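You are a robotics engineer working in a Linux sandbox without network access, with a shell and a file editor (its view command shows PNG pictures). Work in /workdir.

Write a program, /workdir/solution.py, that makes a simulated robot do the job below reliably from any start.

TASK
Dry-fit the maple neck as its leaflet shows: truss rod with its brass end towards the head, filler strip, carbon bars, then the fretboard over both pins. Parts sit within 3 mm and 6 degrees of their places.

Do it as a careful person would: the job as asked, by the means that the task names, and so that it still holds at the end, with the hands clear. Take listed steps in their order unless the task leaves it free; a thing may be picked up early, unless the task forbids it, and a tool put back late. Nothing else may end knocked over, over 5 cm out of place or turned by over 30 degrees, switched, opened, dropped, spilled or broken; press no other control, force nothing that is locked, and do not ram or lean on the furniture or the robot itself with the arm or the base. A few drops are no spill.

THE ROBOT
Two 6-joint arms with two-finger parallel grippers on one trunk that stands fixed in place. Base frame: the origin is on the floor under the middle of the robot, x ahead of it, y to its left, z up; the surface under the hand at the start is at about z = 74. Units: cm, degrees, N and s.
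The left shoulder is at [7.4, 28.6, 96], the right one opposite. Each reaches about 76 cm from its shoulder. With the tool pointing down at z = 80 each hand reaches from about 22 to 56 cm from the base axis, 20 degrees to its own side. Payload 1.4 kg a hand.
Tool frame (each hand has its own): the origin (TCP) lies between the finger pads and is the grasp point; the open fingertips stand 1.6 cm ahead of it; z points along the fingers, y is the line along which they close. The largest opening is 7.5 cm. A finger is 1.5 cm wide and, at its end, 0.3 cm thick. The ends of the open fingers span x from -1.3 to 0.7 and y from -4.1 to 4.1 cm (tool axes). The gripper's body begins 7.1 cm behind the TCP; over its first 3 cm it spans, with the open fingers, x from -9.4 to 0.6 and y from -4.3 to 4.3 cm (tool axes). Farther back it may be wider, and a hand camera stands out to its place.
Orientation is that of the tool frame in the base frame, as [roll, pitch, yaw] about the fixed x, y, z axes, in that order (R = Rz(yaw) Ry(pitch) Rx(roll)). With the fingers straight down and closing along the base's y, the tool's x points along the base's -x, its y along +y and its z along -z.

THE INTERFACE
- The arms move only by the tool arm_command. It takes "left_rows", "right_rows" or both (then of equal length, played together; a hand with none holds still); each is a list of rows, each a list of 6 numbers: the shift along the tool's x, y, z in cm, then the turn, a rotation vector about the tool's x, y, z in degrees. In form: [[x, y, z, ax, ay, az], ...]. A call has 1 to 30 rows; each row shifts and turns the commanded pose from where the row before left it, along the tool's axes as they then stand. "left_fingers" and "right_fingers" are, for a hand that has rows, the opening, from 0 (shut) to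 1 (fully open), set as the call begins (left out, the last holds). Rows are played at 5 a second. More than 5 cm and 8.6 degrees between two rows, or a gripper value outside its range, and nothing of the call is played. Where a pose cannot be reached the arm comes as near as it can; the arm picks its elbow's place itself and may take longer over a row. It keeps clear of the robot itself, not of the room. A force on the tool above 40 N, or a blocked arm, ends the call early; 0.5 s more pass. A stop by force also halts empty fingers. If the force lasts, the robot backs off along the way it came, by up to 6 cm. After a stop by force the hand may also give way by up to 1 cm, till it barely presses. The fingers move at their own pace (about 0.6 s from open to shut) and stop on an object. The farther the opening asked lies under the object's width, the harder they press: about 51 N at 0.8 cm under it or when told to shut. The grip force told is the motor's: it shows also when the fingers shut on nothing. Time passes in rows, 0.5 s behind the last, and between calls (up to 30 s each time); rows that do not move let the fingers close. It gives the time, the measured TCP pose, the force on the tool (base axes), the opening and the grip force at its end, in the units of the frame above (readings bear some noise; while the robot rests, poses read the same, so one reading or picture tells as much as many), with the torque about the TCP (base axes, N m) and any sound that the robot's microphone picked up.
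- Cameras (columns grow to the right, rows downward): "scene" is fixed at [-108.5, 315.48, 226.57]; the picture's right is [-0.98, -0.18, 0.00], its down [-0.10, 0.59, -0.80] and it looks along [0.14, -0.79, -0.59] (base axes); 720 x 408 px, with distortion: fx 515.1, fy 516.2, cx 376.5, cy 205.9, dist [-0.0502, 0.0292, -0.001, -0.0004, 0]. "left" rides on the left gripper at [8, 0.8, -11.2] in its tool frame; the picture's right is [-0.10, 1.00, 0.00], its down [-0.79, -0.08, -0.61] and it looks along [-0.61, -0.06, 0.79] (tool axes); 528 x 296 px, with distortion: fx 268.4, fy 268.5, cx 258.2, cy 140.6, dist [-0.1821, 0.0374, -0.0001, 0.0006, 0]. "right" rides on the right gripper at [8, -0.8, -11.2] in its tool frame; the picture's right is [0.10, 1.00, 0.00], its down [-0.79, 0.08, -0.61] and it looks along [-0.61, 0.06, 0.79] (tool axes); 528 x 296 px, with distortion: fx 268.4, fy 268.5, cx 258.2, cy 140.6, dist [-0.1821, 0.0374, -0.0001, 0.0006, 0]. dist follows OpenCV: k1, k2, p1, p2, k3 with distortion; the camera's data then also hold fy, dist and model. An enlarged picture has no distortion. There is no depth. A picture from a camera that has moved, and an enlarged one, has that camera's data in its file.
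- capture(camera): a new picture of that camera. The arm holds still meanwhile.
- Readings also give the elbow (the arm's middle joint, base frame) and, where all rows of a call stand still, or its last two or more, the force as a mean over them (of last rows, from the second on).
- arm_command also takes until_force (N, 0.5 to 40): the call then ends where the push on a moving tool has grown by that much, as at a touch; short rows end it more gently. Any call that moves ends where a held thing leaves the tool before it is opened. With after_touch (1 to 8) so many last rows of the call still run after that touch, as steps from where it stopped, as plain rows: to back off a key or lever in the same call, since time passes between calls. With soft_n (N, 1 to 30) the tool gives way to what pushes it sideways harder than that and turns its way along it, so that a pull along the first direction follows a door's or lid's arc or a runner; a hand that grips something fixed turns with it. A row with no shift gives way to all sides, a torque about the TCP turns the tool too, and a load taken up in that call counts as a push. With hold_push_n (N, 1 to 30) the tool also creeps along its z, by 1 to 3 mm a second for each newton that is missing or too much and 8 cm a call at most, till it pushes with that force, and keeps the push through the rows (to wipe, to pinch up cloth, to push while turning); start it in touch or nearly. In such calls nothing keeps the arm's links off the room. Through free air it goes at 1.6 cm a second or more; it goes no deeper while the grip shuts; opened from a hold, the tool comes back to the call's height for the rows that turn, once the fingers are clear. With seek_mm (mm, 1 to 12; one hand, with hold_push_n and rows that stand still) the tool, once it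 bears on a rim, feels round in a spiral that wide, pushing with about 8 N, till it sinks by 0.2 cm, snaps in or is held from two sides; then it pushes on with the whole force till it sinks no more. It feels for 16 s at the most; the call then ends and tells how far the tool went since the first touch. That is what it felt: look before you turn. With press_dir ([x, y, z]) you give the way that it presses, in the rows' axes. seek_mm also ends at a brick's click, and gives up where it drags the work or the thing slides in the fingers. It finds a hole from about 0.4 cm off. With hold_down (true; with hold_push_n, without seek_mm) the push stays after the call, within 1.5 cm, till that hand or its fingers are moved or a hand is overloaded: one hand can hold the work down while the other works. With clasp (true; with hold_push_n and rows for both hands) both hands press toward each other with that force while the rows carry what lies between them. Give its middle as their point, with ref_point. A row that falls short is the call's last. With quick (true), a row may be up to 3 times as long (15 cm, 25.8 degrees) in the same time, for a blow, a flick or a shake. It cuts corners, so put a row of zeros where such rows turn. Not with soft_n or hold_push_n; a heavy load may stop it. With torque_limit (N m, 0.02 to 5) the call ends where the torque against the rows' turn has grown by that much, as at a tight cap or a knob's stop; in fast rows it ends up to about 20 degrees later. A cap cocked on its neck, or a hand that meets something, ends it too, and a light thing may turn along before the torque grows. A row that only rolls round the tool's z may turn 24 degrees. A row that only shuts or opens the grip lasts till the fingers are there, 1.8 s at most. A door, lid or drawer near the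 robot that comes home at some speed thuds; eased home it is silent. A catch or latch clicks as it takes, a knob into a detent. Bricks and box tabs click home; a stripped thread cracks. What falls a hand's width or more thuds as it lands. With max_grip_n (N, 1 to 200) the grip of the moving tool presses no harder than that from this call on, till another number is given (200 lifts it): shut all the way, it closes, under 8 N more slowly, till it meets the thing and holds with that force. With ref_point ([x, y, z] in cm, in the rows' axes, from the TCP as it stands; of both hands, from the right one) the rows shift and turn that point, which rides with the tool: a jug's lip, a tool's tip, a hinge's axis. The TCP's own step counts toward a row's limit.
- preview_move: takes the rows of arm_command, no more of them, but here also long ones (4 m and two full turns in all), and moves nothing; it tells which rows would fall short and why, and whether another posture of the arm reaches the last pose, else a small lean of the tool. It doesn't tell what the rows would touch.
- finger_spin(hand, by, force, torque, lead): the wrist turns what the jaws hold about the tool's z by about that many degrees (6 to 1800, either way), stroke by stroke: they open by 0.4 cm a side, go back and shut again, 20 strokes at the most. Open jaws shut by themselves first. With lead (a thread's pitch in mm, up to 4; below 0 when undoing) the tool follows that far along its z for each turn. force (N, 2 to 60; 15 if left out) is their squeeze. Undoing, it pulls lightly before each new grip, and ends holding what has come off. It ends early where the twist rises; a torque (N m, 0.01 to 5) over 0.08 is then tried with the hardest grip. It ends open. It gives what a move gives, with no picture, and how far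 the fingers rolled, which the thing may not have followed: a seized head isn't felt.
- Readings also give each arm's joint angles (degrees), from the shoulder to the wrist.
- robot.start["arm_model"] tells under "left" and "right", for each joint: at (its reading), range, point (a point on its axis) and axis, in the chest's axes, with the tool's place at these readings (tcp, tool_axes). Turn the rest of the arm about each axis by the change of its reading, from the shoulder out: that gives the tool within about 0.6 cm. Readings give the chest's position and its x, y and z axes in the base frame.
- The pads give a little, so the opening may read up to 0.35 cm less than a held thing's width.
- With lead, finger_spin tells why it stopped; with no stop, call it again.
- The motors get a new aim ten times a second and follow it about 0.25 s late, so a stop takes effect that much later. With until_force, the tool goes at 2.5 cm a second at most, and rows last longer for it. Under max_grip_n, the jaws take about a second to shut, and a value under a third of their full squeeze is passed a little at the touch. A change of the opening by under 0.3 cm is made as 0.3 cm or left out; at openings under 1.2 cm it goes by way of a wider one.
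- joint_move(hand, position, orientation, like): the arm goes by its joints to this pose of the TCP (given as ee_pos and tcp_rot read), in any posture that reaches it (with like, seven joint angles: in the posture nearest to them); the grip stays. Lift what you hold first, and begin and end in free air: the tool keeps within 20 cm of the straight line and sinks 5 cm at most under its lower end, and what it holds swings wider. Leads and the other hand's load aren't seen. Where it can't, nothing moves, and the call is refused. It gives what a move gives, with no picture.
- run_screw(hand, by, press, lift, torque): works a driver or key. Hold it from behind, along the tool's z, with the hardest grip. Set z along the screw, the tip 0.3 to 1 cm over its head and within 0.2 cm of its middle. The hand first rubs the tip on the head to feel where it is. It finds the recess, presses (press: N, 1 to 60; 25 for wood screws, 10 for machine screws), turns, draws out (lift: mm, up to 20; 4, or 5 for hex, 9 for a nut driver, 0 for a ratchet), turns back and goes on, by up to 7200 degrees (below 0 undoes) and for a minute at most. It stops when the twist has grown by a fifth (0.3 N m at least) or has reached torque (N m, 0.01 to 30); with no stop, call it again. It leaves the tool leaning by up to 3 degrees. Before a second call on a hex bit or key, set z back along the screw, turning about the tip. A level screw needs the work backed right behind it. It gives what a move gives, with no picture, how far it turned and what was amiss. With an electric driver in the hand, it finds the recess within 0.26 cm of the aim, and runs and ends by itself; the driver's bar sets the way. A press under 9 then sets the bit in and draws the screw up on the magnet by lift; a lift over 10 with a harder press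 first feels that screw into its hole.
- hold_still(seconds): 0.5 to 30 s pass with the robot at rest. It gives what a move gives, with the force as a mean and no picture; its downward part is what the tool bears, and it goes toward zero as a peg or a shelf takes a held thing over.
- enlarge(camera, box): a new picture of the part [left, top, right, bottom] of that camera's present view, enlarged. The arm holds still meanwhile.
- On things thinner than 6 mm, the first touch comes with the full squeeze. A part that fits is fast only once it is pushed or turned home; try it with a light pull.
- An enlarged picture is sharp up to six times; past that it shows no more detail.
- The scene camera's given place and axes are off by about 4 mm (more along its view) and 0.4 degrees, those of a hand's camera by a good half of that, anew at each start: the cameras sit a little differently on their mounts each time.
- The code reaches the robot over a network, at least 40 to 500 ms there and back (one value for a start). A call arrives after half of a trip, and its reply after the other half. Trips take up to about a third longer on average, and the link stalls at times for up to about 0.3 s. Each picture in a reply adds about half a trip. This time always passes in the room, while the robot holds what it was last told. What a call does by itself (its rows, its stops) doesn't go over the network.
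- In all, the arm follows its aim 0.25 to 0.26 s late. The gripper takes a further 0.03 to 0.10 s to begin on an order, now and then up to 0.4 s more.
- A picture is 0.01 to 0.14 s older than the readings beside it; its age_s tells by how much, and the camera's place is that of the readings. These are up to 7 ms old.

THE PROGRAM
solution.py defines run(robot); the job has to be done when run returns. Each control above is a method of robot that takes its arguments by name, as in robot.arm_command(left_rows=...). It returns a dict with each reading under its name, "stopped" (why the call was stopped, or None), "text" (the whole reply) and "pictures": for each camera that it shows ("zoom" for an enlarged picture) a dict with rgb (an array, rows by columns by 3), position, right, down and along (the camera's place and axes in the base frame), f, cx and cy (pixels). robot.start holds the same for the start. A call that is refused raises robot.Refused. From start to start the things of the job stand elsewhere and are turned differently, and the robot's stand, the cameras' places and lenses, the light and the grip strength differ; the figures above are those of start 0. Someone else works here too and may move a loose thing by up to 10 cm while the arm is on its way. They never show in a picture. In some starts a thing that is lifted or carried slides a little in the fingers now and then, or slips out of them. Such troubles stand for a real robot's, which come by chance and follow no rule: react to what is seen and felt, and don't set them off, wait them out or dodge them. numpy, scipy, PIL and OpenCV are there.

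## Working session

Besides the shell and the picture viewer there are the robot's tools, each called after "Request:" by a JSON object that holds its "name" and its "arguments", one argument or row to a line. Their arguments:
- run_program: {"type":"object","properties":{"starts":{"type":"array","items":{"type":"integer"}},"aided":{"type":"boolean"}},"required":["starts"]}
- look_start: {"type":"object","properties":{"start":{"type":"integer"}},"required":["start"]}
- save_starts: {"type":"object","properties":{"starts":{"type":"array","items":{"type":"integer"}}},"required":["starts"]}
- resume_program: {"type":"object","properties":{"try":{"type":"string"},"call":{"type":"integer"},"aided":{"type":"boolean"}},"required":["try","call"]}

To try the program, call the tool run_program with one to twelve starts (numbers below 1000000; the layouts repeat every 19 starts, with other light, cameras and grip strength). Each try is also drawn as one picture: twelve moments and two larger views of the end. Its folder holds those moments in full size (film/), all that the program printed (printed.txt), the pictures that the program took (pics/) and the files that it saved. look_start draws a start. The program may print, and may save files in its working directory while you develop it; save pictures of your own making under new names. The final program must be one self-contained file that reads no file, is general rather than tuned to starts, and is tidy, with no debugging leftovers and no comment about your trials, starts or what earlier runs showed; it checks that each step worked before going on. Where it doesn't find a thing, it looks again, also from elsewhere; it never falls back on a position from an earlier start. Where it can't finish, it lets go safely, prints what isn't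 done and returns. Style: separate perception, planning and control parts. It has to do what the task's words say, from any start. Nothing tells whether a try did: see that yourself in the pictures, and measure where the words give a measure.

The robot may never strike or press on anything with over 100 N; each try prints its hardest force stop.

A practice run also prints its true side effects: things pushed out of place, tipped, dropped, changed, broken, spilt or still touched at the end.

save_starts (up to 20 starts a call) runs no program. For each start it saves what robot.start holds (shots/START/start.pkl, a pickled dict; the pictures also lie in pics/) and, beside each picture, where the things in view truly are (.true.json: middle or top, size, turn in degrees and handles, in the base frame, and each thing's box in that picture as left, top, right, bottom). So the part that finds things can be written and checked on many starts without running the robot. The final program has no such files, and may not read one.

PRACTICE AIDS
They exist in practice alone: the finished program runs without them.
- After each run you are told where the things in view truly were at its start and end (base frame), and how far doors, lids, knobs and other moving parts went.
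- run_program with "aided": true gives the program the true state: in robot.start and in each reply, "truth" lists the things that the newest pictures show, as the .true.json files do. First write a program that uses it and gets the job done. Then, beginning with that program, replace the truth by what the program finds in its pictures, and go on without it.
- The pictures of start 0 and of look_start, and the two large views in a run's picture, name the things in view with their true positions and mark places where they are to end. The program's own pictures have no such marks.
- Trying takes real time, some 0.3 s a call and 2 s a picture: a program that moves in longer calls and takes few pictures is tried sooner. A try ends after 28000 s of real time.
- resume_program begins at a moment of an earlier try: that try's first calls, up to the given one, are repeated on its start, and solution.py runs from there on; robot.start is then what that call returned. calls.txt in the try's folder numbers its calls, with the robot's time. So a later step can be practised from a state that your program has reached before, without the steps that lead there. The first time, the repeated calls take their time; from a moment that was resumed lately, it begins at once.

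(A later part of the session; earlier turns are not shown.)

```bash
cd /workdir && cat dev/c9_job.py; cat dev/harness.py; cat dev/sol_stub.py; cat solution.py; cat dev/build.py
```

```text
# ======================================================================================
# The job: one hand works on a part while the other hand's camera watches one of its ends
# ======================================================================================

class Handling:
    def __init__(self, scout, part, hand):
        self.scout, self.belief, self.planner, self.driver = scout, scout.belief, scout.planner, scout.driver
        self.neck, self.part, self.hand, self.watcher = scout.neck, part, hand, other(hand)
        self.end = 1  # the sign of the part's x at the watched end

    def face(self, pose):
        """Chooses the end that the watcher can reach best when the part has this pose."""
        shoulder = self.belief.arms[self.watcher].chain.points[0]
        self.end = int(np.sign(apply(inverse(pose), shoulder + 20 * X_AXIS)[0]))

    def post(self, hand, pose, end, others):
        """Brings this hand's camera to where it sees one end of the part aslant."""
        targets = apply(pose, end * (self.part.length / 2 - np.array([[1], [-2], [-5], [6], [11]])) * X_AXIS)
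        bearings = heading(pose) + (end < 0) * np.pi + rad([70, -70])
        elevation = 50 if self.part.kind == "board" else 40
        return self.driver.travel_to_any(hand, self.planner.viewpoints(hand, targets, bearings, others, 23, elevation))

    def watch(self, hand, end, span):
        """An enlarged picture of one end of the part."""
        return self.scout.look(hand, [self.part], apply(self.belief.pose(self.part), self.part.end_patch(end, span)))[0]

    def peek(self):
        """An enlarged picture of the part at the fingers, from the working hand."""
        tool = inverse(self.belief.pose(self.part)) @ self.belief.tool(self.hand)
        points = [(tool[0, 3] + np.sign(tool[0, 0]) * x, y, 0) for x in (0, 2, 4, 5.5) for y in (-3.6, 3.6)]
        return self.scout.look(self.hand, [self.part], apply(self.belief.pose(self.part), points))[0]

    def look_closely(self):
        """Measures the part with both cameras, first widely, then closely; tells whether it was there."""
        verdicts = [self.scout.look(hand, [self.part])[0] for hand in (self.watcher, self.hand)]
        verdicts.append(self.watch(self.watcher, self.end, 8))
        say('see', verdicts)
        return any(verdicts) and verdicts[-1] not in (ABSENT, ENDLESS)

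    def check_hold(self):
        if not self.belief.in_fingers(self.hand, self.part):
            raise Trouble(f"the {self.part.name} is not in the fingers")

    def lose(self):
        self.part.anchor = None
        raise Trouble(f"the {self.part.name} is no longer where it was")


class Reaching(Handling):
    """Brings the fingers to a pose in the frame of a part that lies at rest."""

    def arrive(self, goal, opening):
        belief, planner, part, hand = self.belief, self.planner, self.part, self.hand
        over = planner.over(hand, belief.pose(part) @ goal, 6)
        self.driver.travel(hand, over, opening)
        self.face(belief.pose(part))
        self.post(self.watcher, belief.pose(part), self.end, np.array([over, planner.over(hand, belief.pose(part) @ goal, 0)]))
        belief.loosen(part, (0.3, 0.1, 0.02, 0.3, 0.03, 0.3))
        if not self.look_closely():
            self.lose()

    def reach_down(self, goal, opening, within):
        belief, part, hand = self.belief, self.part, self.hand
        for height in (1.5, 0, 0, 0, 0, 0):
            self.driver.approach(hand, self.planner.over(hand, belief.pose(part) @ goal, height), opening)
            if not self.peek():
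                self.lose()
            miss = apply(inverse(belief.pose(part)) @ belief.tool(hand), TIP_Z * Z_AXIS) - apply(goal, TIP_Z * Z_AXIS)
            say('grasp miss', miss)
            if (np.abs(miss) < within).all():
                return
        if (np.abs(miss) > 2 * np.array(within)).any():
            raise Trouble(f"the fingers did not get to the {part.name}")


class Swing(Reaching):
    """Pulls one side of the board nearer with the shut fingers."""

    def run(self, point, hook, swung):
        belief, part, hand = self.belief, self.part, self.hand
        pull = apply(inverse(belief.pose(part)) @ swung, (*point, 0)) - (*point, 0)
        self.arrive(hook, 0)
        self.reach_down(hook, 0, (0.8, 0.3, 0.25))
        tool = belief.tool(hand)
        gap = HOOK_GAP + np.sign(point[1]) * (inverse(belief.pose(part)) @ tool - hook)[1, 3]
        shift = belief.pose(part)[:3, :3] @ (pull + gap * unit(pull))
        path = self.planner.posture(hand, pose_of(np.eye(3), np.outer([0.5, 1], shift)) @ tool)
        self.driver.step_by(hand, path - belief.joints(hand))
        self.driver.lift(hand, 5)
        belief.put(part, swung, (0.5, 0.5, 0.03, 0.5, 0.05, 2))
        if not self.look_closely():
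            self.lose()
        tell('swung', (inverse(swung) @ belief.pose(part))[:3, 3], np.degrees(turn_of(inverse(swung) @ belief.pose(part))))


class Pick(Reaching):
    def run(self, grip):
        belief, driver, part, hand = self.belief, self.driver, self.part, self.hand
        self.arrive(grip, FULL_GAP)
        if part.kind == "rod" and self.scout.shows_brass(self.watcher, part, self.end) != (self.end > 0):
            turned = belief.pose(part) @ turned_about(SLEEVE_X * X_AXIS, rotation(np.pi * Z_AXIS))
            belief.put(part, turned, (0.3, 0.2, 0.03, 0.5, 0.05, 0.5))
            raise Trouble("the truss rod lies the other way round")
        self.reach_down(grip, part.width + 1.7, (0.5, 0.2, 0.15 * part.height))
        driver.fingers(hand, 0)
        say('gap', belief.arms[hand].gap)
        self.check_hold()
        self.take_hold()
        self.peek()
        driver.lift_part(part, 6)
        self.check_hold()
        belief.loosen(part, (0.1, 0.02, 0.05, 0.5, 1.0, 0.3))
        self.peek()
        self.look_closely()
        tell(part.name, 'in hand', belief.arms[hand].gap, (inverse(belief.local(part)) @ inverse(grip))[:3, 3], np.degrees(turn_of(belief.local(part) @ grip)))

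    def take_hold(self):
        """The part now rides with the hand; a strip is squared up between the pads."""
        belief, part = self.belief, self.part
        belief.hand_over(part, self.hand)
        belief.loosen(part, (0.08, 0.3, 0.06, 4, 0.3, 2))
        if part.kind != "board":
            closing = belief.local(part)[1]  # the tool's y in the part's axes, and the part's offset along it
            rates = np.zeros((3, len(belief.state)))
            rates[:, part.slot] = np.eye(6)[[1, 3, 5]]
            surprise = np.sign(closing[1]) * np.array([-closing[3], closing[2], -closing[0]])
            belief.learn(rates, surprise, (0.03, rad(1.0), rad(0.3)))


class Placing(Handling):
    """Sets a held part down on the neck aslant, one end first. It is steered by that end and by its middle."""

    # How closely the leading end (x, y, z) and the middle (y, z) have to follow a step.
    ENTERING = (0.3, 0.06, 0.2, 0.1, 0.8)
    POISED = (0.06, 0.08, 0.2, 0.08, 0.3)
    SINKING = (0.1, 0.1, 0.15, 0.1, 0.1)
    ZIGZAG = np.array([1, -1, 1, -1, 1, -1, 0.5, 0])

    def __init__(self, scout, part):
        super().__init__(scout, part, part.holder)
        self.face(self.belief.pose(self.neck))
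        self.lead = self.end if part.kind in ("bar", "board") else -1  # the middle channel has a wall at the heel only
        ends = (PINS if part.kind == "board" else part.axis(2))[::-self.lead]
        self.marks = np.array([ends[0], ends.mean(axis=0), ends[1]]) - part.height * Z_AXIS

    def standing(self):
        """For the underside's leading end, middle and other end: the offset from its place, and the height over the neck."""
        pose = inverse(self.belief.pose(self.neck)) @ self.belief.pose(self.part)
        return apply(pose, self.marks) - (self.marks + self.part.seat) * (1, 1, 0)

    def off(self, where):
        """The shift that is still needed to get to where: the leading end's x, y, z and the middle's y, z."""
        return where - self.standing().ravel()[[0, 1, 2, 4, 5]]

    def slanted(self, where):
        """The part's pose when it has got to where."""
        x, _, end, y, middle = where
        shift, pitch = (*self.part.seat[:2] + (x, y), middle), (middle - end) / self.marks[0, 0]
        return self.belief.pose(self.neck) @ frame(shift, pitch * Y_AXIS) @ frame(self.part.height * Z_AXIS)

    def posture_for(self, where, height=0):
        return self.planner.over(self.hand, self.slanted(where) @ inverse(self.belief.local(self.part)), height)

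    def tips_below(self):
        """How far the lowest fingertip reaches below the part's underside."""
        half = self.belief.arms[self.hand].gap / 2
        tips = apply(inverse(self.belief.local(self.part)), [(x, y, TIP_Z) for x in TIP_X for y in (-half, half)])
        return -tips[:, 2].min() - self.part.height

    def measure(self):
        self.check_hold()
        verdicts = [self.peek(), self.watch(self.watcher, self.end, 14)]
        if ABSENT in verdicts:
            self.belief.loosen(self.part, (0.8, 0.05, 0.2, 1, 3, 0.5))
            self.look_closely()
            verdicts = [self.peek(), self.watch(self.watcher, self.end, 14)]
        tell(caller(), ''.join('-' if v is None else 'nesW'[v] for v in verdicts), self.standing().ravel())
        if not any(verdicts):
            raise Trouble(f"the {self.part.name} does not show in the fingers")

    def carry(self, where):
        """Brings the part over its place, and the watcher beside it."""
        dipped = np.subtract(where, (0, 0, 1.5, 0, 0))
        postures = np.array([self.posture_for(where, 3.5), self.posture_for(where), self.posture_for(dipped)])
        self.driver.travel(self.hand, postures[0])
        self.check_hold()
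        self.post(self.watcher, self.slanted(where), self.end, postures)
        self.belief.loosen(self.part, (0.3, 0.02, 0.05, 0.5, 1.0, 0.2))
        self.look_closely()

    def hover(self, where):
        for _ in range(4):
            self.driver.approach(self.hand, self.posture_for(where))
            self.measure()
            if (np.abs(self.off(where)) < (0.35, 0.35, 0.45, 0.25, 0.35)).all():
                break

    def steer(self, shift, tolerance, sways=np.zeros((1, 5))):
        """Shifts the leading end and the middle by so much, with these sways on the way."""
        points = apply(self.belief.pose(self.part), self.marks[:2])
        onward = self.planner.small_step(self.hand, points, shift, tolerance)
        aside = [self.planner.small_step(self.hand, points, sway, tolerance, True) for sway in sways]
        self.driver.step_by(self.hand, np.outer(np.linspace(0, 1, len(sways) + 1)[1:], onward) + aside)
        self.belief.loosen(self.part, (0.08, 0.01, 0.04, 0.3, 0.4, 0.1))
        self.measure()

    def settle(self, where, tolerance, within):
        """Steers toward where till the part is within so much of it, and tells whether it got there."""
        for _ in range(4):
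            if (np.abs(self.off(where)) < within).all():
                break
            self.steer(self.off(where), tolerance)
        return (np.abs(self.off(where)) < within).all()

    def withdraw(self):
        self.driver.lift(self.hand, 2.5)
        self.belief.loosen(self.part, (0.1, 0.01, 0.05, 0.3, 1.0, 0.1))
        self.measure()

    def let_go(self):
        self.belief.hand_over(self.part, None)
        self.driver.fingers(self.hand, min(self.belief.arms[self.hand].gap + 0.9 + 0.2 * self.part.width, FULL_GAP))
        self.driver.lift(self.hand, 6)
        self.driver.fingers(self.hand, FULL_GAP)


class StripPlacing(Placing):
    def run(self):
        """Tells whether the strip now lies in its channel."""
        where = np.array([-0.45 * self.lead, 0, 0.65, 0, 1.0])
        self.carry(where)
        for width in (0.2, 0.3, 0.4):
            self.hover(where)
            if self.enter(where, width) and self.sink():
                self.let_go()
                return self.check()
            self.withdraw()
        raise Trouble(f"the {self.part.name} did not go into its channel")

    def enter(self, where, width):
        """Dips the leading end into the channel, short of the channel's end. Swaying, it finds the gap."""
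        self.settle(where - (0, 0, 0.3, 0, 0), self.ENTERING, (0.45, 0.12, 0.4, 0.15, 1))
        self.steer(self.off(where - (0, 0, 1.15, 0, 0.3)), self.ENTERING, np.outer(self.ZIGZAG, (0, width, 0, 0, 0)))
        return self.standing()[0, 2] < -0.25

    def sink(self):
        """Slides the strip to its place and lowers it till the fingertips stand on the neck.

        The rod and the bars fill their channels, so they are kept against the leading end's wall.
        """
        deepest, walled = self.tips_below(), self.part.kind != "filler"
        x, depth = (0.35 * self.lead, -0.65) if walled else (0, -0.42)
        for _ in range(4):
            self.steer(self.off((x, 0, depth, 0, deepest + 0.5)) * (1, 0, 1, 1, 1), self.POISED)
            (along, _, end), (_, _, middle), _ = self.standing()
            if end > -0.1:
                return False
            if (self.lead * along > 0 if walled else abs(along) < 0.09) and middle < deepest + 0.9:
                break
        for _ in range(3):
            self.steer(self.off((x, 0, depth, 0, deepest - 0.25)) * (1, 0, 1, 1, 1), self.SINKING)
            (along, _, end), (_, _, middle), (_, _, far) = self.standing()
            if end > -0.1 or (not walled and abs(along) > 0.19):
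                return False
            if middle < -0.1 and far < (-0.1 if walled else 0.3):
                return True
        return False

    def check(self):
        """Looks at both ends of the strip that has been let go."""
        pose = self.belief.pose(self.neck) @ frame(self.part.seat)
        self.part.fitted = True
        self.belief.put(self.part, pose, (0.1, 0.03, 0.03, 1, 0.1, 0.1))
        self.watch(self.watcher, self.end, 6)
        flush = [self.scout.lies_flush(self.watcher, self.part)]
        if self.post(self.hand, pose, -self.end, self.belief.joints(self.watcher)):
            self.scout.look(self.hand)
            self.watch(self.hand, -self.end, 6)
            flush.append(self.scout.lies_flush(self.hand, self.part))
        tell('flush', flush)
        return True


class BoardPlacing(Placing):
    ON_PIN = PIN_HEIGHT - 0.25  # an end that is lower than this has its pin in its hole

    def run(self):
        """Tells whether the board now lies on the neck with both pins in its holes."""
        if self.tips_below() > 0.15:
            self.set_down()
            return self.check()
        where = np.array([0, 0, PIN_HEIGHT + 0.55, 0, PIN_HEIGHT + 0.8])
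        self.carry(where)
        for width in (0.12, 0.18, 0.12, 0.25):
            self.hover(where)
            if self.first_pin(where, width) and self.second_pin():
                self.let_go()
                return self.check()
            self.withdraw()
        raise Trouble("the fretboard did not go over its pins")

    def first_pin(self, where, width):
        """Lowers the leading end on its pin, circling till the hole finds it."""
        self.settle(where - (0, 0, 0.3, 0, 0), (0.05, 0.05, 0.2, 0.1, 0.6), (0.08, 0.08, 0.25, 0.2, 1))
        angles = np.arange(12) * np.pi / 2
        sways = np.r_[width * np.c_[np.sin(angles), np.cos(angles), np.zeros((12, 3))], np.zeros((1, 5))]
        self.steer(self.off((0, 0, 0, 0, where[4] - 0.3)), (0.06, 0.06, 0.15, 0.15, 0.6), sways)
        return self.standing()[0, 2] < self.ON_PIN

    def second_pin(self):
        """Swings the board about the first pin while its other end comes down."""
        self.settle((0, 0, 0.1, 0, 0.7), self.POISED, (1, 1, 1, 0.08, 0.4))
        for width in (0.12, 0.2):
            if self.standing()[0, 2] > self.ON_PIN:
                break
            self.steer(self.off((0, 0, -0.1, 0, -0.15)) * (0, 0, 1, 1, 1), self.SINKING, np.outer(self.ZIGZAG, (0, 0, 0, width, 0)))
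            if self.standing()[:, 2].max() < self.ON_PIN:
                return True
        return False

    def set_down(self):
        """Lays the board on the neck beside its place, on one pin and overhanging, to be gripped anew."""
        y = -0.5 * self.planner.outward()
        x = 2.2 * np.sign(PINS[np.argmax(y * PINS[:, 1]), 0])
        self.carry((x, y, 1.6, y, 1.6))
        self.hover((x, y, 1.6, y, 1.6))
        for _ in range(3):
            self.steer(self.off((x, y, 0.1, y, 0.1)), self.SINKING)
            if self.standing()[1, 2] < PIN_HEIGHT:
                break
        self.let_go()

    def check(self):
        self.belief.loosen(self.part, (0.1, 0.1, 0.2, 2, 0.5, 0.3))
        seen = self.look_closely()
        if self.post(self.hand, self.belief.pose(self.part), -self.end, self.belief.joints(self.watcher)):
            self.scout.look(self.hand, [self.part])
            self.watch(self.hand, -self.end, 8)
        tell('left', seen, self.standing().ravel())
        return seen and np.abs(self.standing()).max() < 0.25


class Fitter:
    ATTEMPTS = 8

    def __init__(self, robot):
        self.neck = Body("neck", "neck", neck_shape(), (NECK_LENGTH, 5.35, NECK_HEIGHT))
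        filler, bar = (40.6, 0.6, 0.6), (37.0, 0.5, 0.95)
        self.parts = [
            Body("truss rod", "rod", rod_shape(), (43.3, 0.62, 0.95), (1.2, 0, -0.65), 0.42),
            Body("filler strip", "filler", strip_shape(*filler), filler, (-0.08, 0, -0.05), 0.3),
            Body("first carbon bar", "bar", strip_shape(*bar), bar, (0, SIDE_CHANNEL_Y, -0.05), 0.42),
            Body("second carbon bar", "bar", strip_shape(*bar), bar, (0, -SIDE_CHANNEL_Y, -0.05), 0.42),
            Body("fretboard", "board", board_shape(), (NECK_LENGTH, 5.25, 0.6), (0, 0, 0.6), 0.52, -0.95)]
        self.belief = Belief(robot.start, [self.neck, *self.parts])
        self.planner = Planner(self.belief, self.neck)
        self.driver = Driver(robot, self.belief, self.planner)
        self.scout = Scout(self.belief, self.planner, self.driver, self.neck)
        self.swung = False

    def fetch(self, part):
        if part.anchor is None:
            self.scout.find(part)
        if part.kind == "board" and not self.swung:
            self.swing(part)
        _, hand, grip = self.planner.choose_grip(part, self.belief.pose(part))
        if hand is None:
            part.anchor = None
            raise Trouble(f"the {part.name} is out of reach")
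        tell(part.name, hand, self.belief.pose(part)[:3, 3], 'grip', grip[:3, 3], np.degrees(turn_of(grip @ inverse(frame(turn=pointing_down(np.pi * (grip[0, 0] > 0)))))))
        Pick(self.scout, part, hand).run(grip)

    def swing(self, board):
        """Draws the board nearer if it lies far away."""
        point, swung = self.planner.choose_swing(board)
        hand, hook = self.planner.choose_hook(board, point) if point else (None, None)
        if hand:
            tell('swing', hand, self.belief.pose(board)[:3, 3], (inverse(self.belief.pose(self.neck)) @ self.belief.pose(board))[:3, 3], swung[:3, 3])
            Swing(self.scout, board, hand).run(point, hook, swung)
            self.swung = True

    def recover(self, part):
        """After a trouble the hands get clear of the things. A part that has left the fingers has to be found anew."""
        if part.holder and not self.belief.in_fingers(part.holder, part):
            part.holder = part.anchor = None
        for hand in HANDS:
            if self.belief.tool(hand)[2, 3] < TABLE_Z + NECK_HEIGHT + 5:
                with contextlib.suppress(Trouble):
                    if part.holder == hand:
                        self.driver.lift_part(part, 4)
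                    else:
                        self.driver.fingers(hand, min(self.belief.arms[hand].gap + 1.2, FULL_GAP))
                        self.driver.lift(hand, 6)

    def fit(self, part):
        for _ in range(self.ATTEMPTS):
            try:
                if part.holder is None:
                    self.fetch(part)
                if (BoardPlacing if part.kind == "board" else StripPlacing)(self.scout, part).run():
                    return
            except Trouble as trouble:
                tell('TROUBLE', trouble)
                self.recover(part)
        raise Trouble(f"the {part.name} could not be fitted")

    def run(self):
        self.scout.find_neck()
        for part in self.parts:
            self.fit(part)
        for hand in HANDS:
            self.driver.make_way(hand, self.belief.joints(other(hand)))
import pickle,time,os,sys,traceback
import numpy as np, cv2
import core
from core import *
from dbg import *
np.set_printoptions(suppress=True,linewidth=170,precision=2)
class Rec:
    def __init__(s,robot): s.r=robot; s.start=robot.start; s.Refused=robot.Refused; s.log=[]; s.clock=0
    def __getattr__(s,n):
        def f(**k):
            r=getattr(s.r,n)(**k); s.clock=r.get('clock',s.clock); e=dict(r)
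            if 'pictures' in e: e['pictures']={c:{**p,'rgb':cv2.imencode('.png',np.asarray(p['rgb']))[1]} for c,p in e['pictures'].items()}
            s.log.append((n,k,e)); s.last=r
            if r.get('sound') or (n=='arm_command' and any(w in r['text'] for w in('sound','short','thud'))): print('   TEXT',[l for l in r['text'].split('\n') if any(w in l for w in('sound','short','thud'))])
            return r
        return f
    def save(s): pickle.dump((dict(s.start),s.log),open('rec.pkl','wb'))
def load(path):
    st,log=pickle.load(open(path,'rb'))
    for n,k,e in log:
        for p in e.get('pictures',{}).values(): p['rgb']=cv2.imdecode(p['rgb'],1)
    return st,log
class Replay:
    def __init__(s,path): s.start,s.log=load(path); s.i=0; s.Refused=ValueError; s.clock=0
    def __getattr__(s,n):
        def f(**k):
            if s.i>=len(s.log): raise SystemExit('replay over')
            m,kk,e=s.log[s.i]; s.i+=1
            if m!=n: raise SystemExit(f'replay diverged at {s.i}: {m} vs {n}')
            s.clock=e.get('clock',s.clock); s.last=e; return e
        return f
    def save(s): pass
class Dbg: n=0; cur=None; robot=None; dir='dbg'
def flush():
    c=Dbg.cur
    if c: cv2.imwrite(f'{Dbg.dir}/{c["n"]:03d}.jpg',overlay(c['p'],c['S'],1,c['t'])); print('   pic',c['t']+c['x'])
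    Dbg.cur=None
def say(*a): flush(); print('[%5.1f]'%Dbg.robot.clock,*a,flush=True)
def tell(*a): say(*a); print('[%5.1f]'%Dbg.robot.clock,*a,file=Dbg.out)
def caller():
    f=sys._getframe(2); n=[]
    while f and f.f_code.co_name not in('run','fit'): n.append(f.f_code.co_name); f=f.f_back
    return '/'.join(x for x in n[::-1] if x!='steer')
def install(robot,d='dbg'):
    Dbg.robot=robot; Dbg.dir=d; os.makedirs(d,exist_ok=True); core.say=say; core.tell=tell; core.caller=caller
    take,match,absorb,follow=Belief.take,Belief.match,Belief.absorb,Driver.follow
    def t(s,h,data):
        flush(); p=take(s,h,data); Dbg.n+=1; Dbg.cur=dict(n=Dbg.n,p=p,S=[],t=f'{Dbg.n} {h[0]} z{p.focal[0]/268:.1f}',x=''); return p
    def m(s,h,b,*a,**k):
        r=match(s,h,b,*a,**k); c=Dbg.cur
        if c and r is not None and r.picture is c['p'] and len(c['S'])<8: c['S'].append(r); c['t']+=f' {b.kind[:4]} {r.count}/{r.quality:.2f}'+(f'/{r.end_quality:.2f}' if r.end_quality>=0 and b.kind!='neck' else '')
        return r
    def ab(s,h,b,sm):
        T0=s.relative(h,b)[0]; tool=inverse(T0)@inverse(s.mount(h)); absorb(s,h,b,sm); d=inverse(T0)@s.relative(h,b)[0]
        q=np.zeros(3) if b.holder else tool[:3,3]; e=apply(d,q)-q; w=np.degrees(turn_of(d))
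        if Dbg.cur and (abs(e).max()>.12 or abs(w).max()>.35): Dbg.cur['x']+=f' |{b.name.split()[-1][:4]} {e} {w}'
    def fo(s,h,P,speed,*a,**k):
        flush(); q0=s.belief.joints(h)
        try: return follow(s,h,P,speed,*a,**k)
        finally:
            A=s.belief.arms[h]; q=s.belief.joints(h); e=A.chain.forward(q)[:3,3]-A.chain.forward(np.array(P[-1]))[:3,3]
            if hasattr(robot,'last'): print(f'   go {h[0]} {robot.clock:.0f}s #{len(robot.log)}',A.told[:3,3].round(1),'dq',np.degrees(P[-1]-q0).round(1),'eq',np.degrees(q-P[-1]).round(1),'e',e,'F',robot.last.get(h+'_ft_force'),'gap',A.gap)
    Belief.take,Belief.match,Belief.absorb,Driver.follow=t,m,ab,fo
def main(robot,fn,d='dbg'):
    r=robot if isinstance(robot,Replay) else Rec(robot); install(r,d); t=time.time(); Dbg.out=sys.stdout
    if not isinstance(robot,Replay): sys.stdout=open('log.txt','w')
    try: fn(r)
    except BaseException as e: say(traceback.format_exc()); tb=traceback.extract_tb(e.__traceback__); tell('EXC',repr(e),[(f.name,f.lineno) for f in tb[-6:]])
    flush(); r.save(); sys.stdout.flush(); sys.stdout=Dbg.out; print('real',round(time.time()-t),'sim',r.clock,'at',time.strftime('%H:%M:%S'))
import sys; sys.path.insert(0,'/workdir/dev')
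from harness import *
def job(robot):
    Fitter(robot).run()
def run(robot): main(robot,job)
if __name__=='__main__': main(Replay(sys.argv[1]+'/rec.pkl'),job,'/workdir/v/dbg')
import sys; sys.path.insert(0,'/workdir/dev')
from harness import *
def job(robot):
    F=Fitter(robot); F.parts=F.parts[4:]; F.ATTEMPTS=4; F.run()
def run(robot): main(robot,job)
if __name__=='__main__': main(Replay(sys.argv[1]+'/rec.pkl'),job,'/workdir/v/dbg')
import glob,sys
src=''.join(open(f).read() for f in sorted(glob.glob('/workdir/dev/c[0-9]*_*.py')))
open('/workdir/dev/core.py','w').write(src)
```

```bash
cd /workdir && ls runs/ && grep -n "" runs/015_start11/log.txt | sed -n 1,140p | cut -c1-230
```

```text
002_start1
003_start0
004_start0
005_start0
006_start0
007_start0
008_start0
008_start1
008_start4
008_start5
009_start0
009_start1
009_start4
009_start5
010_start5
010_start8
010_start9
011_start5
011_start8
012_start0
012_start1
012_start4
012_start5
013_start0
013_start1
013_start4
013_start5
014_start0
014_start2
014_start4
014_start5
015_start11
015_start18
015_start3
015_start5
015_start9
1:   go l 2s #1 [ 31.2  15.1 101.9] dq [ -9.  -18.8  18.6 -19.3  12.7 -10.7] eq [-0.2  0.3 -0.6  0.8  0.1 -0.2] e [-0.    0.16  0.14] F [1.3, -1.5, 1.8] gap 7.5
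2:   pic 1 l z2.8 fing 80/0.96/0.96
3:   pic 2 l z1.0 fing 49/1.00/1.00
4:   go r 5s #4 [ 31.1 -14.9 101.9] dq [  4.2 -17.5   8.1 -10.2  12.5   2.4] eq [ 0.  -0.1 -0.3  0.4  0.2 -0.2] e [-0.03 -0.08  0.15] F [2.4, 1.7, 3.4] gap 7.5
5:   pic 3 r z2.8 fing 79/0.96/0.96
6:   pic 4 r z1.0 fing 48/0.97/0.97 |neck [-0.83  2.08 -1.02] [-1.98  0.14 -0.35] |neck [1.3  0.48 0.21] [ 1.83  0.09 -2.08]
7:   pic 5 l z4.6 neck 291/1.00 |neck [-0.3   0.23 -0.22] [-0.06 -0.41 -0.36]
8:   pic 6 r z4.5 neck 298/1.00 |neck [0.16 0.4  0.16] [-0.79  0.17  0.13] |fing [ 0.02  0.03 -0.3 ] [-0.08 -0.07 -0.01]
9:   go l 13s #9 [48.6  7.4 95.8] dq [ -1.7  31.5 -20.2 -23.2   3.2  -6.6] eq [-0.1  0.4 -0.3  0.3  0.2 -0. ] e [ 0.08  0.11 -0.19] F [-4.1, 2.4, -1.6] gap 7.5
10:   pic 7 l z1.0 neck 30/1.00 |neck [ 0.34 -0.27 -0.42] [-0.52  0.03 -0.1 ]
11:   go r 16s #11 [ 48.5 -16.2  93.6] dq [-15.5  30.6 -16.3 -20.3 -12.  -27.5] eq [-0.1  0.1 -0.   0.5 -0.   0.1] e [-0.18 -0.09 -0.16] F [-4.9, -0.1, -1.1] gap 7.5
12:   pic 8 r z1.0 neck 175/1.00 boar 205/0.86/0.93 |neck [ 0.17 -0.08 -0.49] [-0.45 -0.24  0.22]
13:[ 16.0] candidates [(np.float64(49.8), array([60.1, -5.9]))]
14:   pic 9 l z4.3 boar 179/1.00/1.00
15:   pic 10 r z3.9 boar 224/0.99/1.00 |fret [-0.27 -0.01 -0.05] [ 0.14 -0.1  -0.22]
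16:   pic 11 l z3.3 boar 226/0.99/1.00
17:   pic 12 r z3.4 boar 188/0.98/1.00
18:[ 16.0] ends [{3}, {3}]
19:[ 16.0] swing right [60.07 -6.02 75.82] [ 7.21 11.64 -1.55] [58.25 -6.02 75.82]
20:   go r 24s #17 [ 64.3 -16.5  82.7] dq [ -8.4  40.5 -42.7   8.    0.5  92.2] eq [-0.1 -0.5  0.8 -0.3  0.4  0. ] e [-0.02 -0.24  0.08] F [-3.5, -0.6, 0.5] gap 0.0
21:   go l 27s #18 [55.3 15.  86.6] dq [-13.8  13.9  -2.1 -10.  -14.7 -24.6] eq [ 0.  -0.2  0.3 -0.  -0.2 -0. ] e [-0.13 -0.02 -0.02] F [-4.8, 1.0, 0.8] gap 7.5
22:   pic 13 l z1.0 neck 100/1.00 boar 230/0.94/0.95
23:   pic 14 r z1.0 neck 68/0.91 boar 81/0.97/0.98 |neck [-0.15 -0.06  0.06] [-0.26 -0.07 -0.03]
24:   pic 15 l z2.7 neck 10/1.00 boar 269/0.97/0.96
25:[ 26.8] see [3, 3, 3]
26:   go r 31s #22 [ 64.1 -16.   78.2] dq [ 0.1  3.4  3.7 -6.7 -0.6 -0. ] eq [-0.2 -0.5  0.9 -0.3 -0.2 -0.2] e [-0.15 -0.2   0.  ] F [0.4, -0.3, 1.0] gap 0.0
27:   pic 16 r z2.0 boar 89/1.00/1.00
28:[ 30.9] grasp miss [ 0.17 -0.21  1.52]
29:   go r 34s #24 [ 64.4 -15.9  76.9] dq [ 0.3  1.8  0.  -1.9  0.2  0.2] eq [ 0.  -0.1 -0.2  0.1  0.3 -0.1] e [ 0.1  -0.04  0.15] F [1.9, 0.1, 0.9] gap 0.0
30:   pic 17 r z1.9 boar 87/0.99/1.00
31:[ 33.6] grasp miss [0.05 0.07 0.22]
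32:   go r 37s #26 [ 60.9 -16.3  76.7] dq [  0.3 -10.9  22.1 -10.9  -0.2   0.4] eq [-0.1  0.3 -0.2 -0.8  0.2  0.3] e [ 0.4  -0.12 -0.  ] F [10.7, 0.8, -1.9] gap 0.0
33:   go r 40s #27 [ 61.  -16.7  81.4] dq [ 0.  -4.8 -3.1  7.8  0.1  0. ] eq [-0.1  0.7 -0.4  0.1  0.   0.2] e [ 0.04 -0.09 -0.41] F [1.6, 0.1, -1.8] gap 0.0
34:   pic 18 l z1.0 neck 95/1.00 boar 210/0.98/1.00 |fret [ 0.   -0.27  0.03] [-0.01 -0.02  0.59]
35:   pic 19 r z1.0 neck 151/0.96 boar 82/0.95/0.99
36:   pic 20 l z3.1 boar 283/0.98/0.97
37:[ 39.7] see [3, 3, 3]
38:[ 39.7] swung [-0.08 -0.03  0.01] [-0.09  0.02  0.66]
39:[ 39.7] fretboard right [58.23 -5.93 75.84] grip [-0.04 -0.    1.1 ] [ 0. 32.  0.]
40:   go r 44s #31 [58.6 -7.  83.6] dq [  1.1  13.6 -22.6  19.4 -33.6  11.2] eq [ 0.1 -0.4  0.9 -0.7 -0.3  0.2] e [-0.07  0.16  0.06] F [-2.6, -1.0, 0.8] gap 7.5
41:   go l 45s #32 [56.4 14.9 86.6] dq [-0.4  2.3 -4.   1.5 -0.4 -0.6] eq [ 0.2 -0.1  0.3 -0.1  0.3  0. ] e [-0.1  -0.05 -0.04] F [-6.5, 1.1, -1.7] gap 7.5
42:   pic 21 l z1.0 neck 68/1.00 boar 209/0.99/1.00
43:   pic 22 r z1.0 neck 130/1.00 boar 91/0.97/1.00 |fret [-0.13  0.02  0.07] [ 0.19  0.24 -0.06]
44:   pic 23 l z2.9 boar 282/0.97/0.96
45:[ 45.2] see [3, 3, 3]
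46:   go r 49s #36 [58.6 -7.  78.6] dq [ 0.   4.2  2.2 -6.4  0.2  0. ] eq [-0.   0.8 -0.9  0.8  0.2 -0.3] e [-0.13 -0.08 -0.43] F [-2.7, -1.0, 0.8] gap 6.99
47:   pic 24 r z2.4 boar 76/1.00/1.00
48:[ 49.1] grasp miss [ 0.04 -0.23  1.04]
49:   go r 52s #38 [58.6 -6.9 77.3] dq [ 0.   0.8  1.1 -2.6 -0.2  0.4] eq [-0.   0.2  0.3 -0.4 -0.2  0.3] e [-0.06 -0.01 -0.3 ] F [0.3, -0.1, -0.1] gap 6.99
50:   pic 25 r z2.3 boar 77/1.00/1.00
51:[ 52.0] grasp miss [-0.06 -0.17 -0.28]
52:   go r 56s #40 [58.8 -6.9 78.1] dq [-0.  -0.2 -0.3  0.4  0.1 -0.4] eq [ 0.1 -0.7  0.4 -0.2 -0.   0.2] e [0.07 0.12 0.46] F [-0.7, -0.3, 2.3] gap 6.99
53:   pic 26 r z2.4 boar 76/1.00/1.00
54:[ 56.0] grasp miss [-0.16  0.03  0.56]
55:   go r 60s #42 [58.7 -6.8 77.4] dq [-0.1  0.7 -0.4  0.2  0.1 -0.2] eq [ 0.1  0.4 -0.5  0.2  0.1  0.2] e [ 0.02  0.06 -0.16] F [-0.4, -0.4, 1.3] gap 6.99
56:   pic 27 r z2.3 boar 77/1.00/1.00
57:[ 59.8] grasp miss [-0.13 -0.09 -0.18]
58:   go r 64s #44 [58.6 -6.9 77.4] dq [-0.1 -0.4  0.5 -0.1 -0.1 -0.2] eq [ 0.1 -0.2  0.5 -0.4  0.   0.1] e [-0.08  0.06 -0.05] F [2.9, 0.2, 0.0] gap 6.99
59:   pic 28 r z2.3 boar 76/1.00/1.00
60:[ 63.8] grasp miss [-0.06 -0.19 -0.08]
61:[ 65.6] gap 5.2
62:   pic 29 r z2.3 boar 59/1.00/1.00
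63:   go r 69s #48 [58.3 -7.1 82.2] dq [ 0.1 -5.9 -2.2  8.1  0.   0.1] eq [-0.1  1.8 -1.3  1.2  0.8 -0.1] e [-0.23 -0.26 -1.3 ] F [-0.2, -0.5, -2.8] gap 5.2
64:   pic 30 r z2.3 neck 33/1.00 boar 58/1.00/1.00
65:   pic 31 l z1.0 neck 64/1.00 boar 178/0.99/1.00
66:   pic 32 r z1.0 neck 158/1.00 boar 54/0.98/1.00
67:   pic 33 l z2.9 boar 276/0.97/0.94
68:[ 69.0] see [3, 3, 3]
69:[ 69.0] fretboard in hand 5.2 [-0.06  0.02 -0.07] [-0.23 -0.02 -0.1 ]
70:   go l 74s #53 [29.5 27.3 97.1] dq [-11.1 -43.8  33.5  37.   -0.4   3.9] eq [-0.  -0.4 -0.1  0.2 -0.3  0.2] e [-0.05 -0.09  0.17] F [3.0, -1.6, 0.5] gap 7.5
71:   go r 76s #54 [48.7  0.  83.5] dq [ 10.8 -21.   35.9 -19.4   0.8   6. ] eq [-0.   1.3 -0.4  0.7  0.7 -0.1] e [-0.2  -0.27 -1.13] F [5.8, 2.2, -3.1] gap 5.2
72:   go l 79s #55 [44.2 22.1 92.8] dq [  5.7  19.8 -12.9 -22.9  -1.   -9.3] eq [0.1 0.  0.1 0.2 0.  0.1] e [-0.12 -0.03 -0.07] F [-4.2, 1.4, -1.3] gap 7.5
73:   pic 34 l z1.0 neck 90/0.66 neck 90/0.66 boar 169/0.98/1.00 |fret [-0.01 -0.13 -0.1 ] [-0.31 -0.37 -0.07]
74:   pic 35 r z1.0 boar 53/0.99/1.00
75:   pic 36 l z2.7 neck 117/0.89 boar 269/0.95/0.94 |neck [-0.07  0.08  0.12] [0.26 0.01 0.04]
76:[ 78.6] see [3, 3, 3]
77:   go r 82s #59 [48.7  0.1 80.8] dq [ 0.   2.7  1.7 -6.1 -0.9 -0. ] eq [-0.   0.   0.3  0.5  0.6 -0.3] e [-0.23 -0.24 -0.3 ] F [1.7, -1.1, 1.0] gap 5.2
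78:   pic 37 r z2.3 boar 59/1.00/1.00
79:   pic 38 l z2.2 neck 91/0.53 neck 92/0.84 boar 306/0.95/0.93 |neck [-0.01 -0.19 -0.12] [-0.47  0.04  0.01] |fret [0.12 0.38 0.19] [ 0.34 -0.02  0.07]
80:[ 82.5] hover WW [0.25 0.02 0.93 0.24 0.04 1.42 0.24 0.05 1.9 ]
81:   go r 84s #62 [48.7  0.3 80.8] dq [ 0.4 -0.  -0.3 -0.7 -0.4  0.7] eq [-0.2  0.   0.6  0.2  0.3  0.2] e [-0.22 -0.32 -0.37] F [0.8, -0.6, -0.3] gap 5.2
82:   pic 39 r z2.3 boar 59/1.00/1.00
83:   pic 40 l z2.3 neck 92/0.71 neck 93/0.85 boar 306/1.00/1.00 |neck [-0.2  -0.07 -0.07] [-0.21  0.31  0.05] |fret [ 0.29 -0.01  0.19] [-0.16 -0.54 -0.14]
84:[ 84.5] first_pin/settle WW [ 0.32  0.25  0.71  0.29  0.04  1.3   0.27 -0.17  1.9 ]
85:   go r 87s #65 [48.6  0.6 80.8] dq [ 0.5 -0.  -0.6 -0.6 -0.4 -0.5] eq [-0.1  0.1  0.5  0.1  0.4  0.3] e [-0.2  -0.24 -0.41] F [-0.6, -0.3, -0.1] gap 5.2
86:   pic 41 r z2.3 boar 59/1.00/1.00
87:   pic 42 l z2.2 neck 92/0.82 boar 308/0.99/1.00
88:[ 86.9] first_pin/settle WW [-0.01 -0.03  0.81 -0.02 -0.02  1.34 -0.02 -0.01  1.87]
89:   go r 97s #69 [49.   0.7 80.6] dq [ 0.5 -0.1 -0.5 -0.2  1.1 -0.1] eq [-0.1  0.6 -0.2 -0.1 -0.7 -0.2] e [-0.06  0.07 -0.26] F [0.3, 1.0, 0.1] gap 5.2
90:   pic 43 r z2.3 boar 59/1.00/1.00
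91:   pic 44 l z2.4 neck 45/0.82 boar 314/0.99/0.99
92:[ 96.9] first_pin WW [-0.36  0.01  0.74 -0.35  0.21  1.26 -0.34  0.41  1.79]
93:   go r 100s #72 [48.9  0.6 82.7] dq [ 0.1 -3.  -0.8  3.8  0.1  0.2] eq [-0.2  0.8 -0.4  0.2 -0.5 -0.5] e [-0.04 -0.08 -0.42] F [2.0, 1.3, -3.5] gap 5.2
94:   pic 45 r z2.3 boar 59/1.00/1.00
95:   pic 46 l z2.1 neck 75/0.58 neck 63/0.58 boar 299/1.00/1.00 |fret [ 0.15  0.04 -0.07] [-0.06 -0.15 -0.18]
96:[ 99.8] withdraw WW [-0.49 -0.42  2.7  -0.47 -0.11  3.24 -0.46  0.2   3.77]
97:   go r 103s #75 [48.7  0.2 80.7] dq [-0.6  1.5  2.3 -4.  -0.6  0.5] eq [-0.2  0.   0.2  0.3  0.5 -0.1] e [-0.03 -0.32 -0.25] F [1.1, -0.2, 0.1] gap 5.2
98:   pic 47 r z2.3 boar 59/1.00/1.00
99:   pic 48 l z2.3 neck 92/0.80 boar 307/0.97/0.96 |fret [0.06 0.18 0.09] [ 0.2   0.22 -0.02]
100:[103.2] hover WW [ 0.2   0.1   0.89  0.19  0.02  1.31  0.18 -0.06  1.74]
101:   go r 105s #78 [48.6  0.4 80.7] dq [ 0.5 -0.  -0.2 -0.5 -0.3  0.1] eq [-0.1  0.1  0.2  0.3  0.3  0.3] e [-0.13 -0.2  -0.32] F [-2.3, -0.6, 0.2] gap 5.2
102:   pic 49 r z2.3 boar 58/1.00/1.00
103:   pic 50 l z2.3 neck 91/0.86 boar 308/0.98/0.99
104:[105.1] first_pin/settle WW [-0.04 -0.02  0.89 -0.05 -0.1   1.3  -0.06 -0.17  1.72]
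105:   go r 115s #82 [48.8  0.6 80.5] dq [ 0.5 -0.1 -0.2 -0.5  1.3 -0.4] eq [-0.   0.4 -0.2 -0.4 -0.9 -0. ] e [ 0.01  0.22 -0.04] F [-2.6, 0.4, 0.4] gap 5.2
106:   pic 51 r z2.3 boar 59/1.00/1.00
107:   pic 52 l z2.4 neck 44/0.84 boar 316/0.98/0.98
108:[114.9] first_pin WW [-0.53 -0.07  0.87 -0.52  0.1   1.22 -0.51  0.27  1.58]
109:   go r 118s #85 [48.5  0.8 82.5] dq [ 0.1 -2.9 -0.9  3.8  0.1  0.2] eq [-0.1  0.8 -0.1  0.2 -0.2  0.2] e [-0.16 -0.1  -0.63] F [-0.4, -1.2, -3.8] gap 5.2
110:   pic 53 r z2.3 boar 59/1.00/1.00
111:   pic 54 l z2.2 neck 69/0.60 neck 156/0.53 boar 307/1.00/1.00
112:[117.8] withdraw WW [-0.47 -0.39  2.5  -0.47 -0.29  3.04 -0.47 -0.18  3.57]
113:   go r 121s #88 [48.6  0.4 80.7] dq [-0.7  1.6  1.4 -3.2 -0.6 -0.3] eq [ 0.1  0.4 -0.6  0.6  0.2  0.3] e [-0.02  0.07 -0.17] F [0.7, -1.2, 0.3] gap 5.2
114:   pic 55 r z2.3 boar 59/1.00/1.00
115:   pic 56 l z2.3 neck 91/0.80 boar 309/0.99/0.99
116:[121.2] hover WW [-0.04  0.08  0.93 -0.05 -0.03  1.31 -0.07 -0.14  1.7 ]
117:   go r 123s #91 [48.6  0.4 80.5] dq [-0.2 -0.4  0.6 -0.6 -0.1 -0.7] eq [ 0.1  0.4  0.1 -0.5  0.  -0.1] e [-0.07  0.05 -0.34] F [1.5, 0.0, 1.0] gap 5.2
118:   pic 57 r z2.3 boar 58/1.00/1.00
119:   pic 58 l z2.4 neck 95/0.75 neck 50/0.72 boar 316/0.98/0.96
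120:[123.4] first_pin/settle WW [-0.09 -0.27  0.81 -0.08 -0.1   1.09 -0.07  0.07  1.37]
121:   go r 126s #94 [48.9 -0.1 80.5] dq [-0.2 -0.4 -0.1  0.4 -0.1  0.5] eq [-0.   0.5  0.1 -0.3 -0.2  0. ] e [-0.1  -0.02 -0.4 ] F [0.3, 1.3, 0.4] gap 5.2
122:   pic 59 r z2.3 boar 59/1.00/1.00
123:   pic 60 l z2.3 neck 92/0.79 boar 306/0.96/0.93
124:[125.8] first_pin/settle WW [ 0.16  0.21  0.98  0.15  0.08  1.18  0.14 -0.05  1.38]
125:   go r 128s #97 [48.7  0.3 80.5] dq [ 0.3 -0.5 -0.1  0.2  0.4 -0.2] eq [-0.1  0.4  0.2 -0.5 -0.2 -0.2] e [-0.04 -0.06 -0.34] F [0.4, -0.8, -0.3] gap 5.2
126:   pic 61 r z2.3 boar 59/1.00/1.00
127:   pic 62 l z2.3 neck 92/0.73 neck 93/0.47 boar 311/0.95/0.94
128:[128.1] first_pin/settle WW [ 0.06 -0.07  0.9   0.06 -0.01  1.06  0.07  0.05  1.23]
129:   go r 138s #101 [48.7  0.4 80.4] dq [ 0.6 -0.4 -0.2  0.4  1.9  0.6] eq [-0.2  0.5  0.1 -0.6 -1.5 -0.4] e [-0.1   0.12 -0.11] F [-1.3, -0.9, -0.3] gap 5.2
130:   pic 63 r z2.3 boar 58/1.00/1.00
131:   pic 64 l z2.4 neck 45/0.89 boar 315/0.96/0.93
132:[138.2] first_pin WW [-0.26 -0.16  0.89 -0.25 -0.03  1.07 -0.24  0.1   1.26]
133:   go r 141s #104 [48.7  0.2 82.3] dq [ 0.1 -3.  -0.8  3.8  0.1  0.2] eq [-0.2  1.3 -1.   0.8 -0.2 -0.6] e [ 0.01 -0.16 -0.68] F [0.4, 0.4, -3.1] gap 5.2
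134:   pic 65 r z2.3 boar 59/1.00/1.00
135:   pic 66 l z2.1 neck 105/0.67 neck 150/0.56 boar 309/0.94/0.90 |fret [-0.02 -0.01 -0.17] [-0.07 -0.06  0.12]
136:[141.1] withdraw WW [-0.16 -0.5   2.51 -0.14 -0.26  2.84 -0.13 -0.02  3.17]
137:   go r 144s #107 [48.6  0.3 80.8] dq [-0.1  1.1  1.5 -3.3  0.2  0.7] eq [-0.1  0.2 -0.2  0.2  0.1 -0.3] e [-0.01 -0.1  -0.17] F [1.2, -0.4, 0.0] gap 5.2
138:   pic 67 r z2.3 boar 59/1.00/1.00
139:   pic 68 l z2.2 neck 92/0.84 boar 312/0.96/0.94 |neck [-0.2  -0.07  0.08] [-0.12  0.21  0.09] |fret [0.18 0.08 0.08] [ 0.11 -0.06 -0.09]
140:[144.5] hover WW [ 0.28 -0.01  0.95  0.28  0.01  1.34  0.28  0.03  1.73]
```

```bash
cd /workdir && cat dev/sh.py dev/tx.py dev/tr.py dev/dbg.py dev/ed.py dev/gp.py; ls runs/015_start11 runs/015_start11/film
```

```text
import sys,cv2; sys.path.insert(0,'/workdir/dev')
from dbg import sheet
d=sys.argv[1]; d=d if d.startswith('v/') else f'runs/{d}/dbg'
ns=[]
for a in sys.argv[2:]:
    if '-' in a: x,y=a.split('-'); ns+=list(range(int(x),int(y)+1))
    else: ns.append(int(a))
ims=[cv2.imread(f'/workdir/{d}/{n:03d}.jpg') for n in ns]
sheet([i for i in ims if i is not None],2 if len(ns)<=4 else 3,'/workdir/v/s.png')
import sys,pickle,re
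st,log=pickle.load(open(f'/workdir/runs/{sys.argv[1]}/rec.pkl','rb'))
for i,(n,k,e) in enumerate(log):
    if n in('capture','enlarge'): continue
    t=[l for l in e['text'].split('\n') if not re.match(r'(left|right)_\w+( angles)?:|chest|clock',l)]
    if len(sys.argv)>2 and str(i) in sys.argv[2:]: print(i,e['text'],{a:b for a,b in e.items() if a not in('text','pictures','truth')})
    elif any(t): print(i,e['clock'],' | '.join(t)[:400])
import sys,pickle
st,log=pickle.load(open(f'/workdir/runs/{sys.argv[1]}/rec.pkl','rb'))
last={}
for i,(n,k,e) in enumerate(log):
    for t in e.get('truth',[]):
        nm=t['name']
        if not any(w in nm for w in sys.argv[2:]): continue
        key=(tuple(t['centre']),t['yaw'],t['tilt'],tuple(t['foot_top_z']))
        if key not in last.setdefault(nm,[])[-3:]: print(i+1,e.get('clock'),nm,*key)
        last[nm].append(key)
import cv2,numpy as np
def overlay(pic,samples_list,sc=1.5,text='',mask=None):
    im=cv2.resize(pic.rgb.clip(0,255).astype(np.uint8)[...,::-1],None,fx=sc,fy=sc,interpolation=cv2.INTER_CUBIC)
    if mask is not None:
        m=cv2.resize(mask.astype(np.uint8),im.shape[1::-1],interpolation=0); cs,_=cv2.findContours(m,cv2.RETR_LIST,cv2.CHAIN_APPROX_NONE); cv2.drawContours(im,cs,-1,(255,0,255),1)
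    for s in samples_list:
        if s is None: continue
        for u,w in zip(s.pixels,s.weights):
            cv2.circle(im,tuple(np.int32(((u+.5)*sc-.5)*16)),14,(255,255,0) if w>.25 else (0,0,255),-1,cv2.LINE_AA,4)
    im=im[::-1,::-1].copy(); cv2.putText(im,text,(4,14),0,.45,(0,255,255),1); return im
def sheet(ims,cols,out):
    H=max(i.shape[0] for i in ims);W=max(i.shape[1] for i in ims)
    M=np.zeros((H*((len(ims)+cols-1)//cols),W*cols,3),np.uint8)
    for k,i in enumerate(ims): M[k//cols*H:k//cols*H+i.shape[0],k%cols*W:k%cols*W+i.shape[1]]=i
    cv2.imwrite(out,M)
def hidmask(b,hand):
    p=b.arms[hand].picture; u,v=np.meshgrid(np.arange(0,528,2)+.5,np.arange(0,296,2)+.5)
    K=np.array([[p.focal[0],0,p.centre[0]],[0,p.focal[1],p.centre[1]],[0,0,1]])
    xy=cv2.undistortPointsIter(np.stack([u,v],-1).reshape(-1,1,2),K,np.array(p.dist if p.dist is not None else np.zeros(5),float),None,None,(3,30,1e-9)).reshape(-1,2)
    m=b.hider(hand)(np.c_[xy,np.ones(len(xy))]*60).reshape(u.shape); return m
def sub(f,*pairs):
    p='/workdir/dev/'+f; s=open(p).read()
    for a,b in zip(pairs[::2],pairs[1::2]):
        assert s.count(a)==1,(f,a,s.count(a)); s=s.replace(a,b)
    open(p,'w').write(s)
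def between(f,a,b,new):
    p='/workdir/dev/'+f; s=open(p).read(); assert s.count(a)==1,(f,a,s.count(a)); i=s.index(a); j=s.index(b,i+1) if b else len(s)
    open(p,'w').write(s[:i]+new+s[j:])
import sys,pickle,re; sys.path.insert(0,'/workdir/dev')
import numpy as np,glob
from core import *
np.set_printoptions(suppress=True,linewidth=200,precision=1)
for run in sys.argv[1:]:
  st,log=pickle.load(open(f'/workdir/runs/{run}/rec.pkl','rb')); ch={h:Chain(st,h) for h in HANDS}
  for i,(n,k,e) in enumerate(log):
    if n!='arm_command': continue
    B=[ch[h].balls(rad(e[h+'_joint angles'])[Chain.MOVING]) for h in HANDS]
    d=np.linalg.norm(B[0][:,None,:3]-B[1][None,:,:3],axis=2)-B[0][:,None,3]-B[1][None,:,3]; a,b=np.unravel_index(d.argmin(),d.shape)
    al=re.findall(r"(\w+) joints allow.*: \[(.*)\]",e['text'])
    if d.min()<5: print(run,i+1,'gap %.2f'%d.min(),a,b,al,'OOR' if 'out of reach' in e['text'] else '')
runs/015_start11:
calls.txt
dbg
film
film.png
log.txt
pics
printed.txt
rec.pkl
solution.py

runs/015_start11/film:
00_0s.png
01_24s.png
02_49s.png
03_69s.png
04_100s.png
05_128s.png
06_164s.png
07_205s.png
08_261s.png
09_313s.png
10_393s.png
11_473s.png
```

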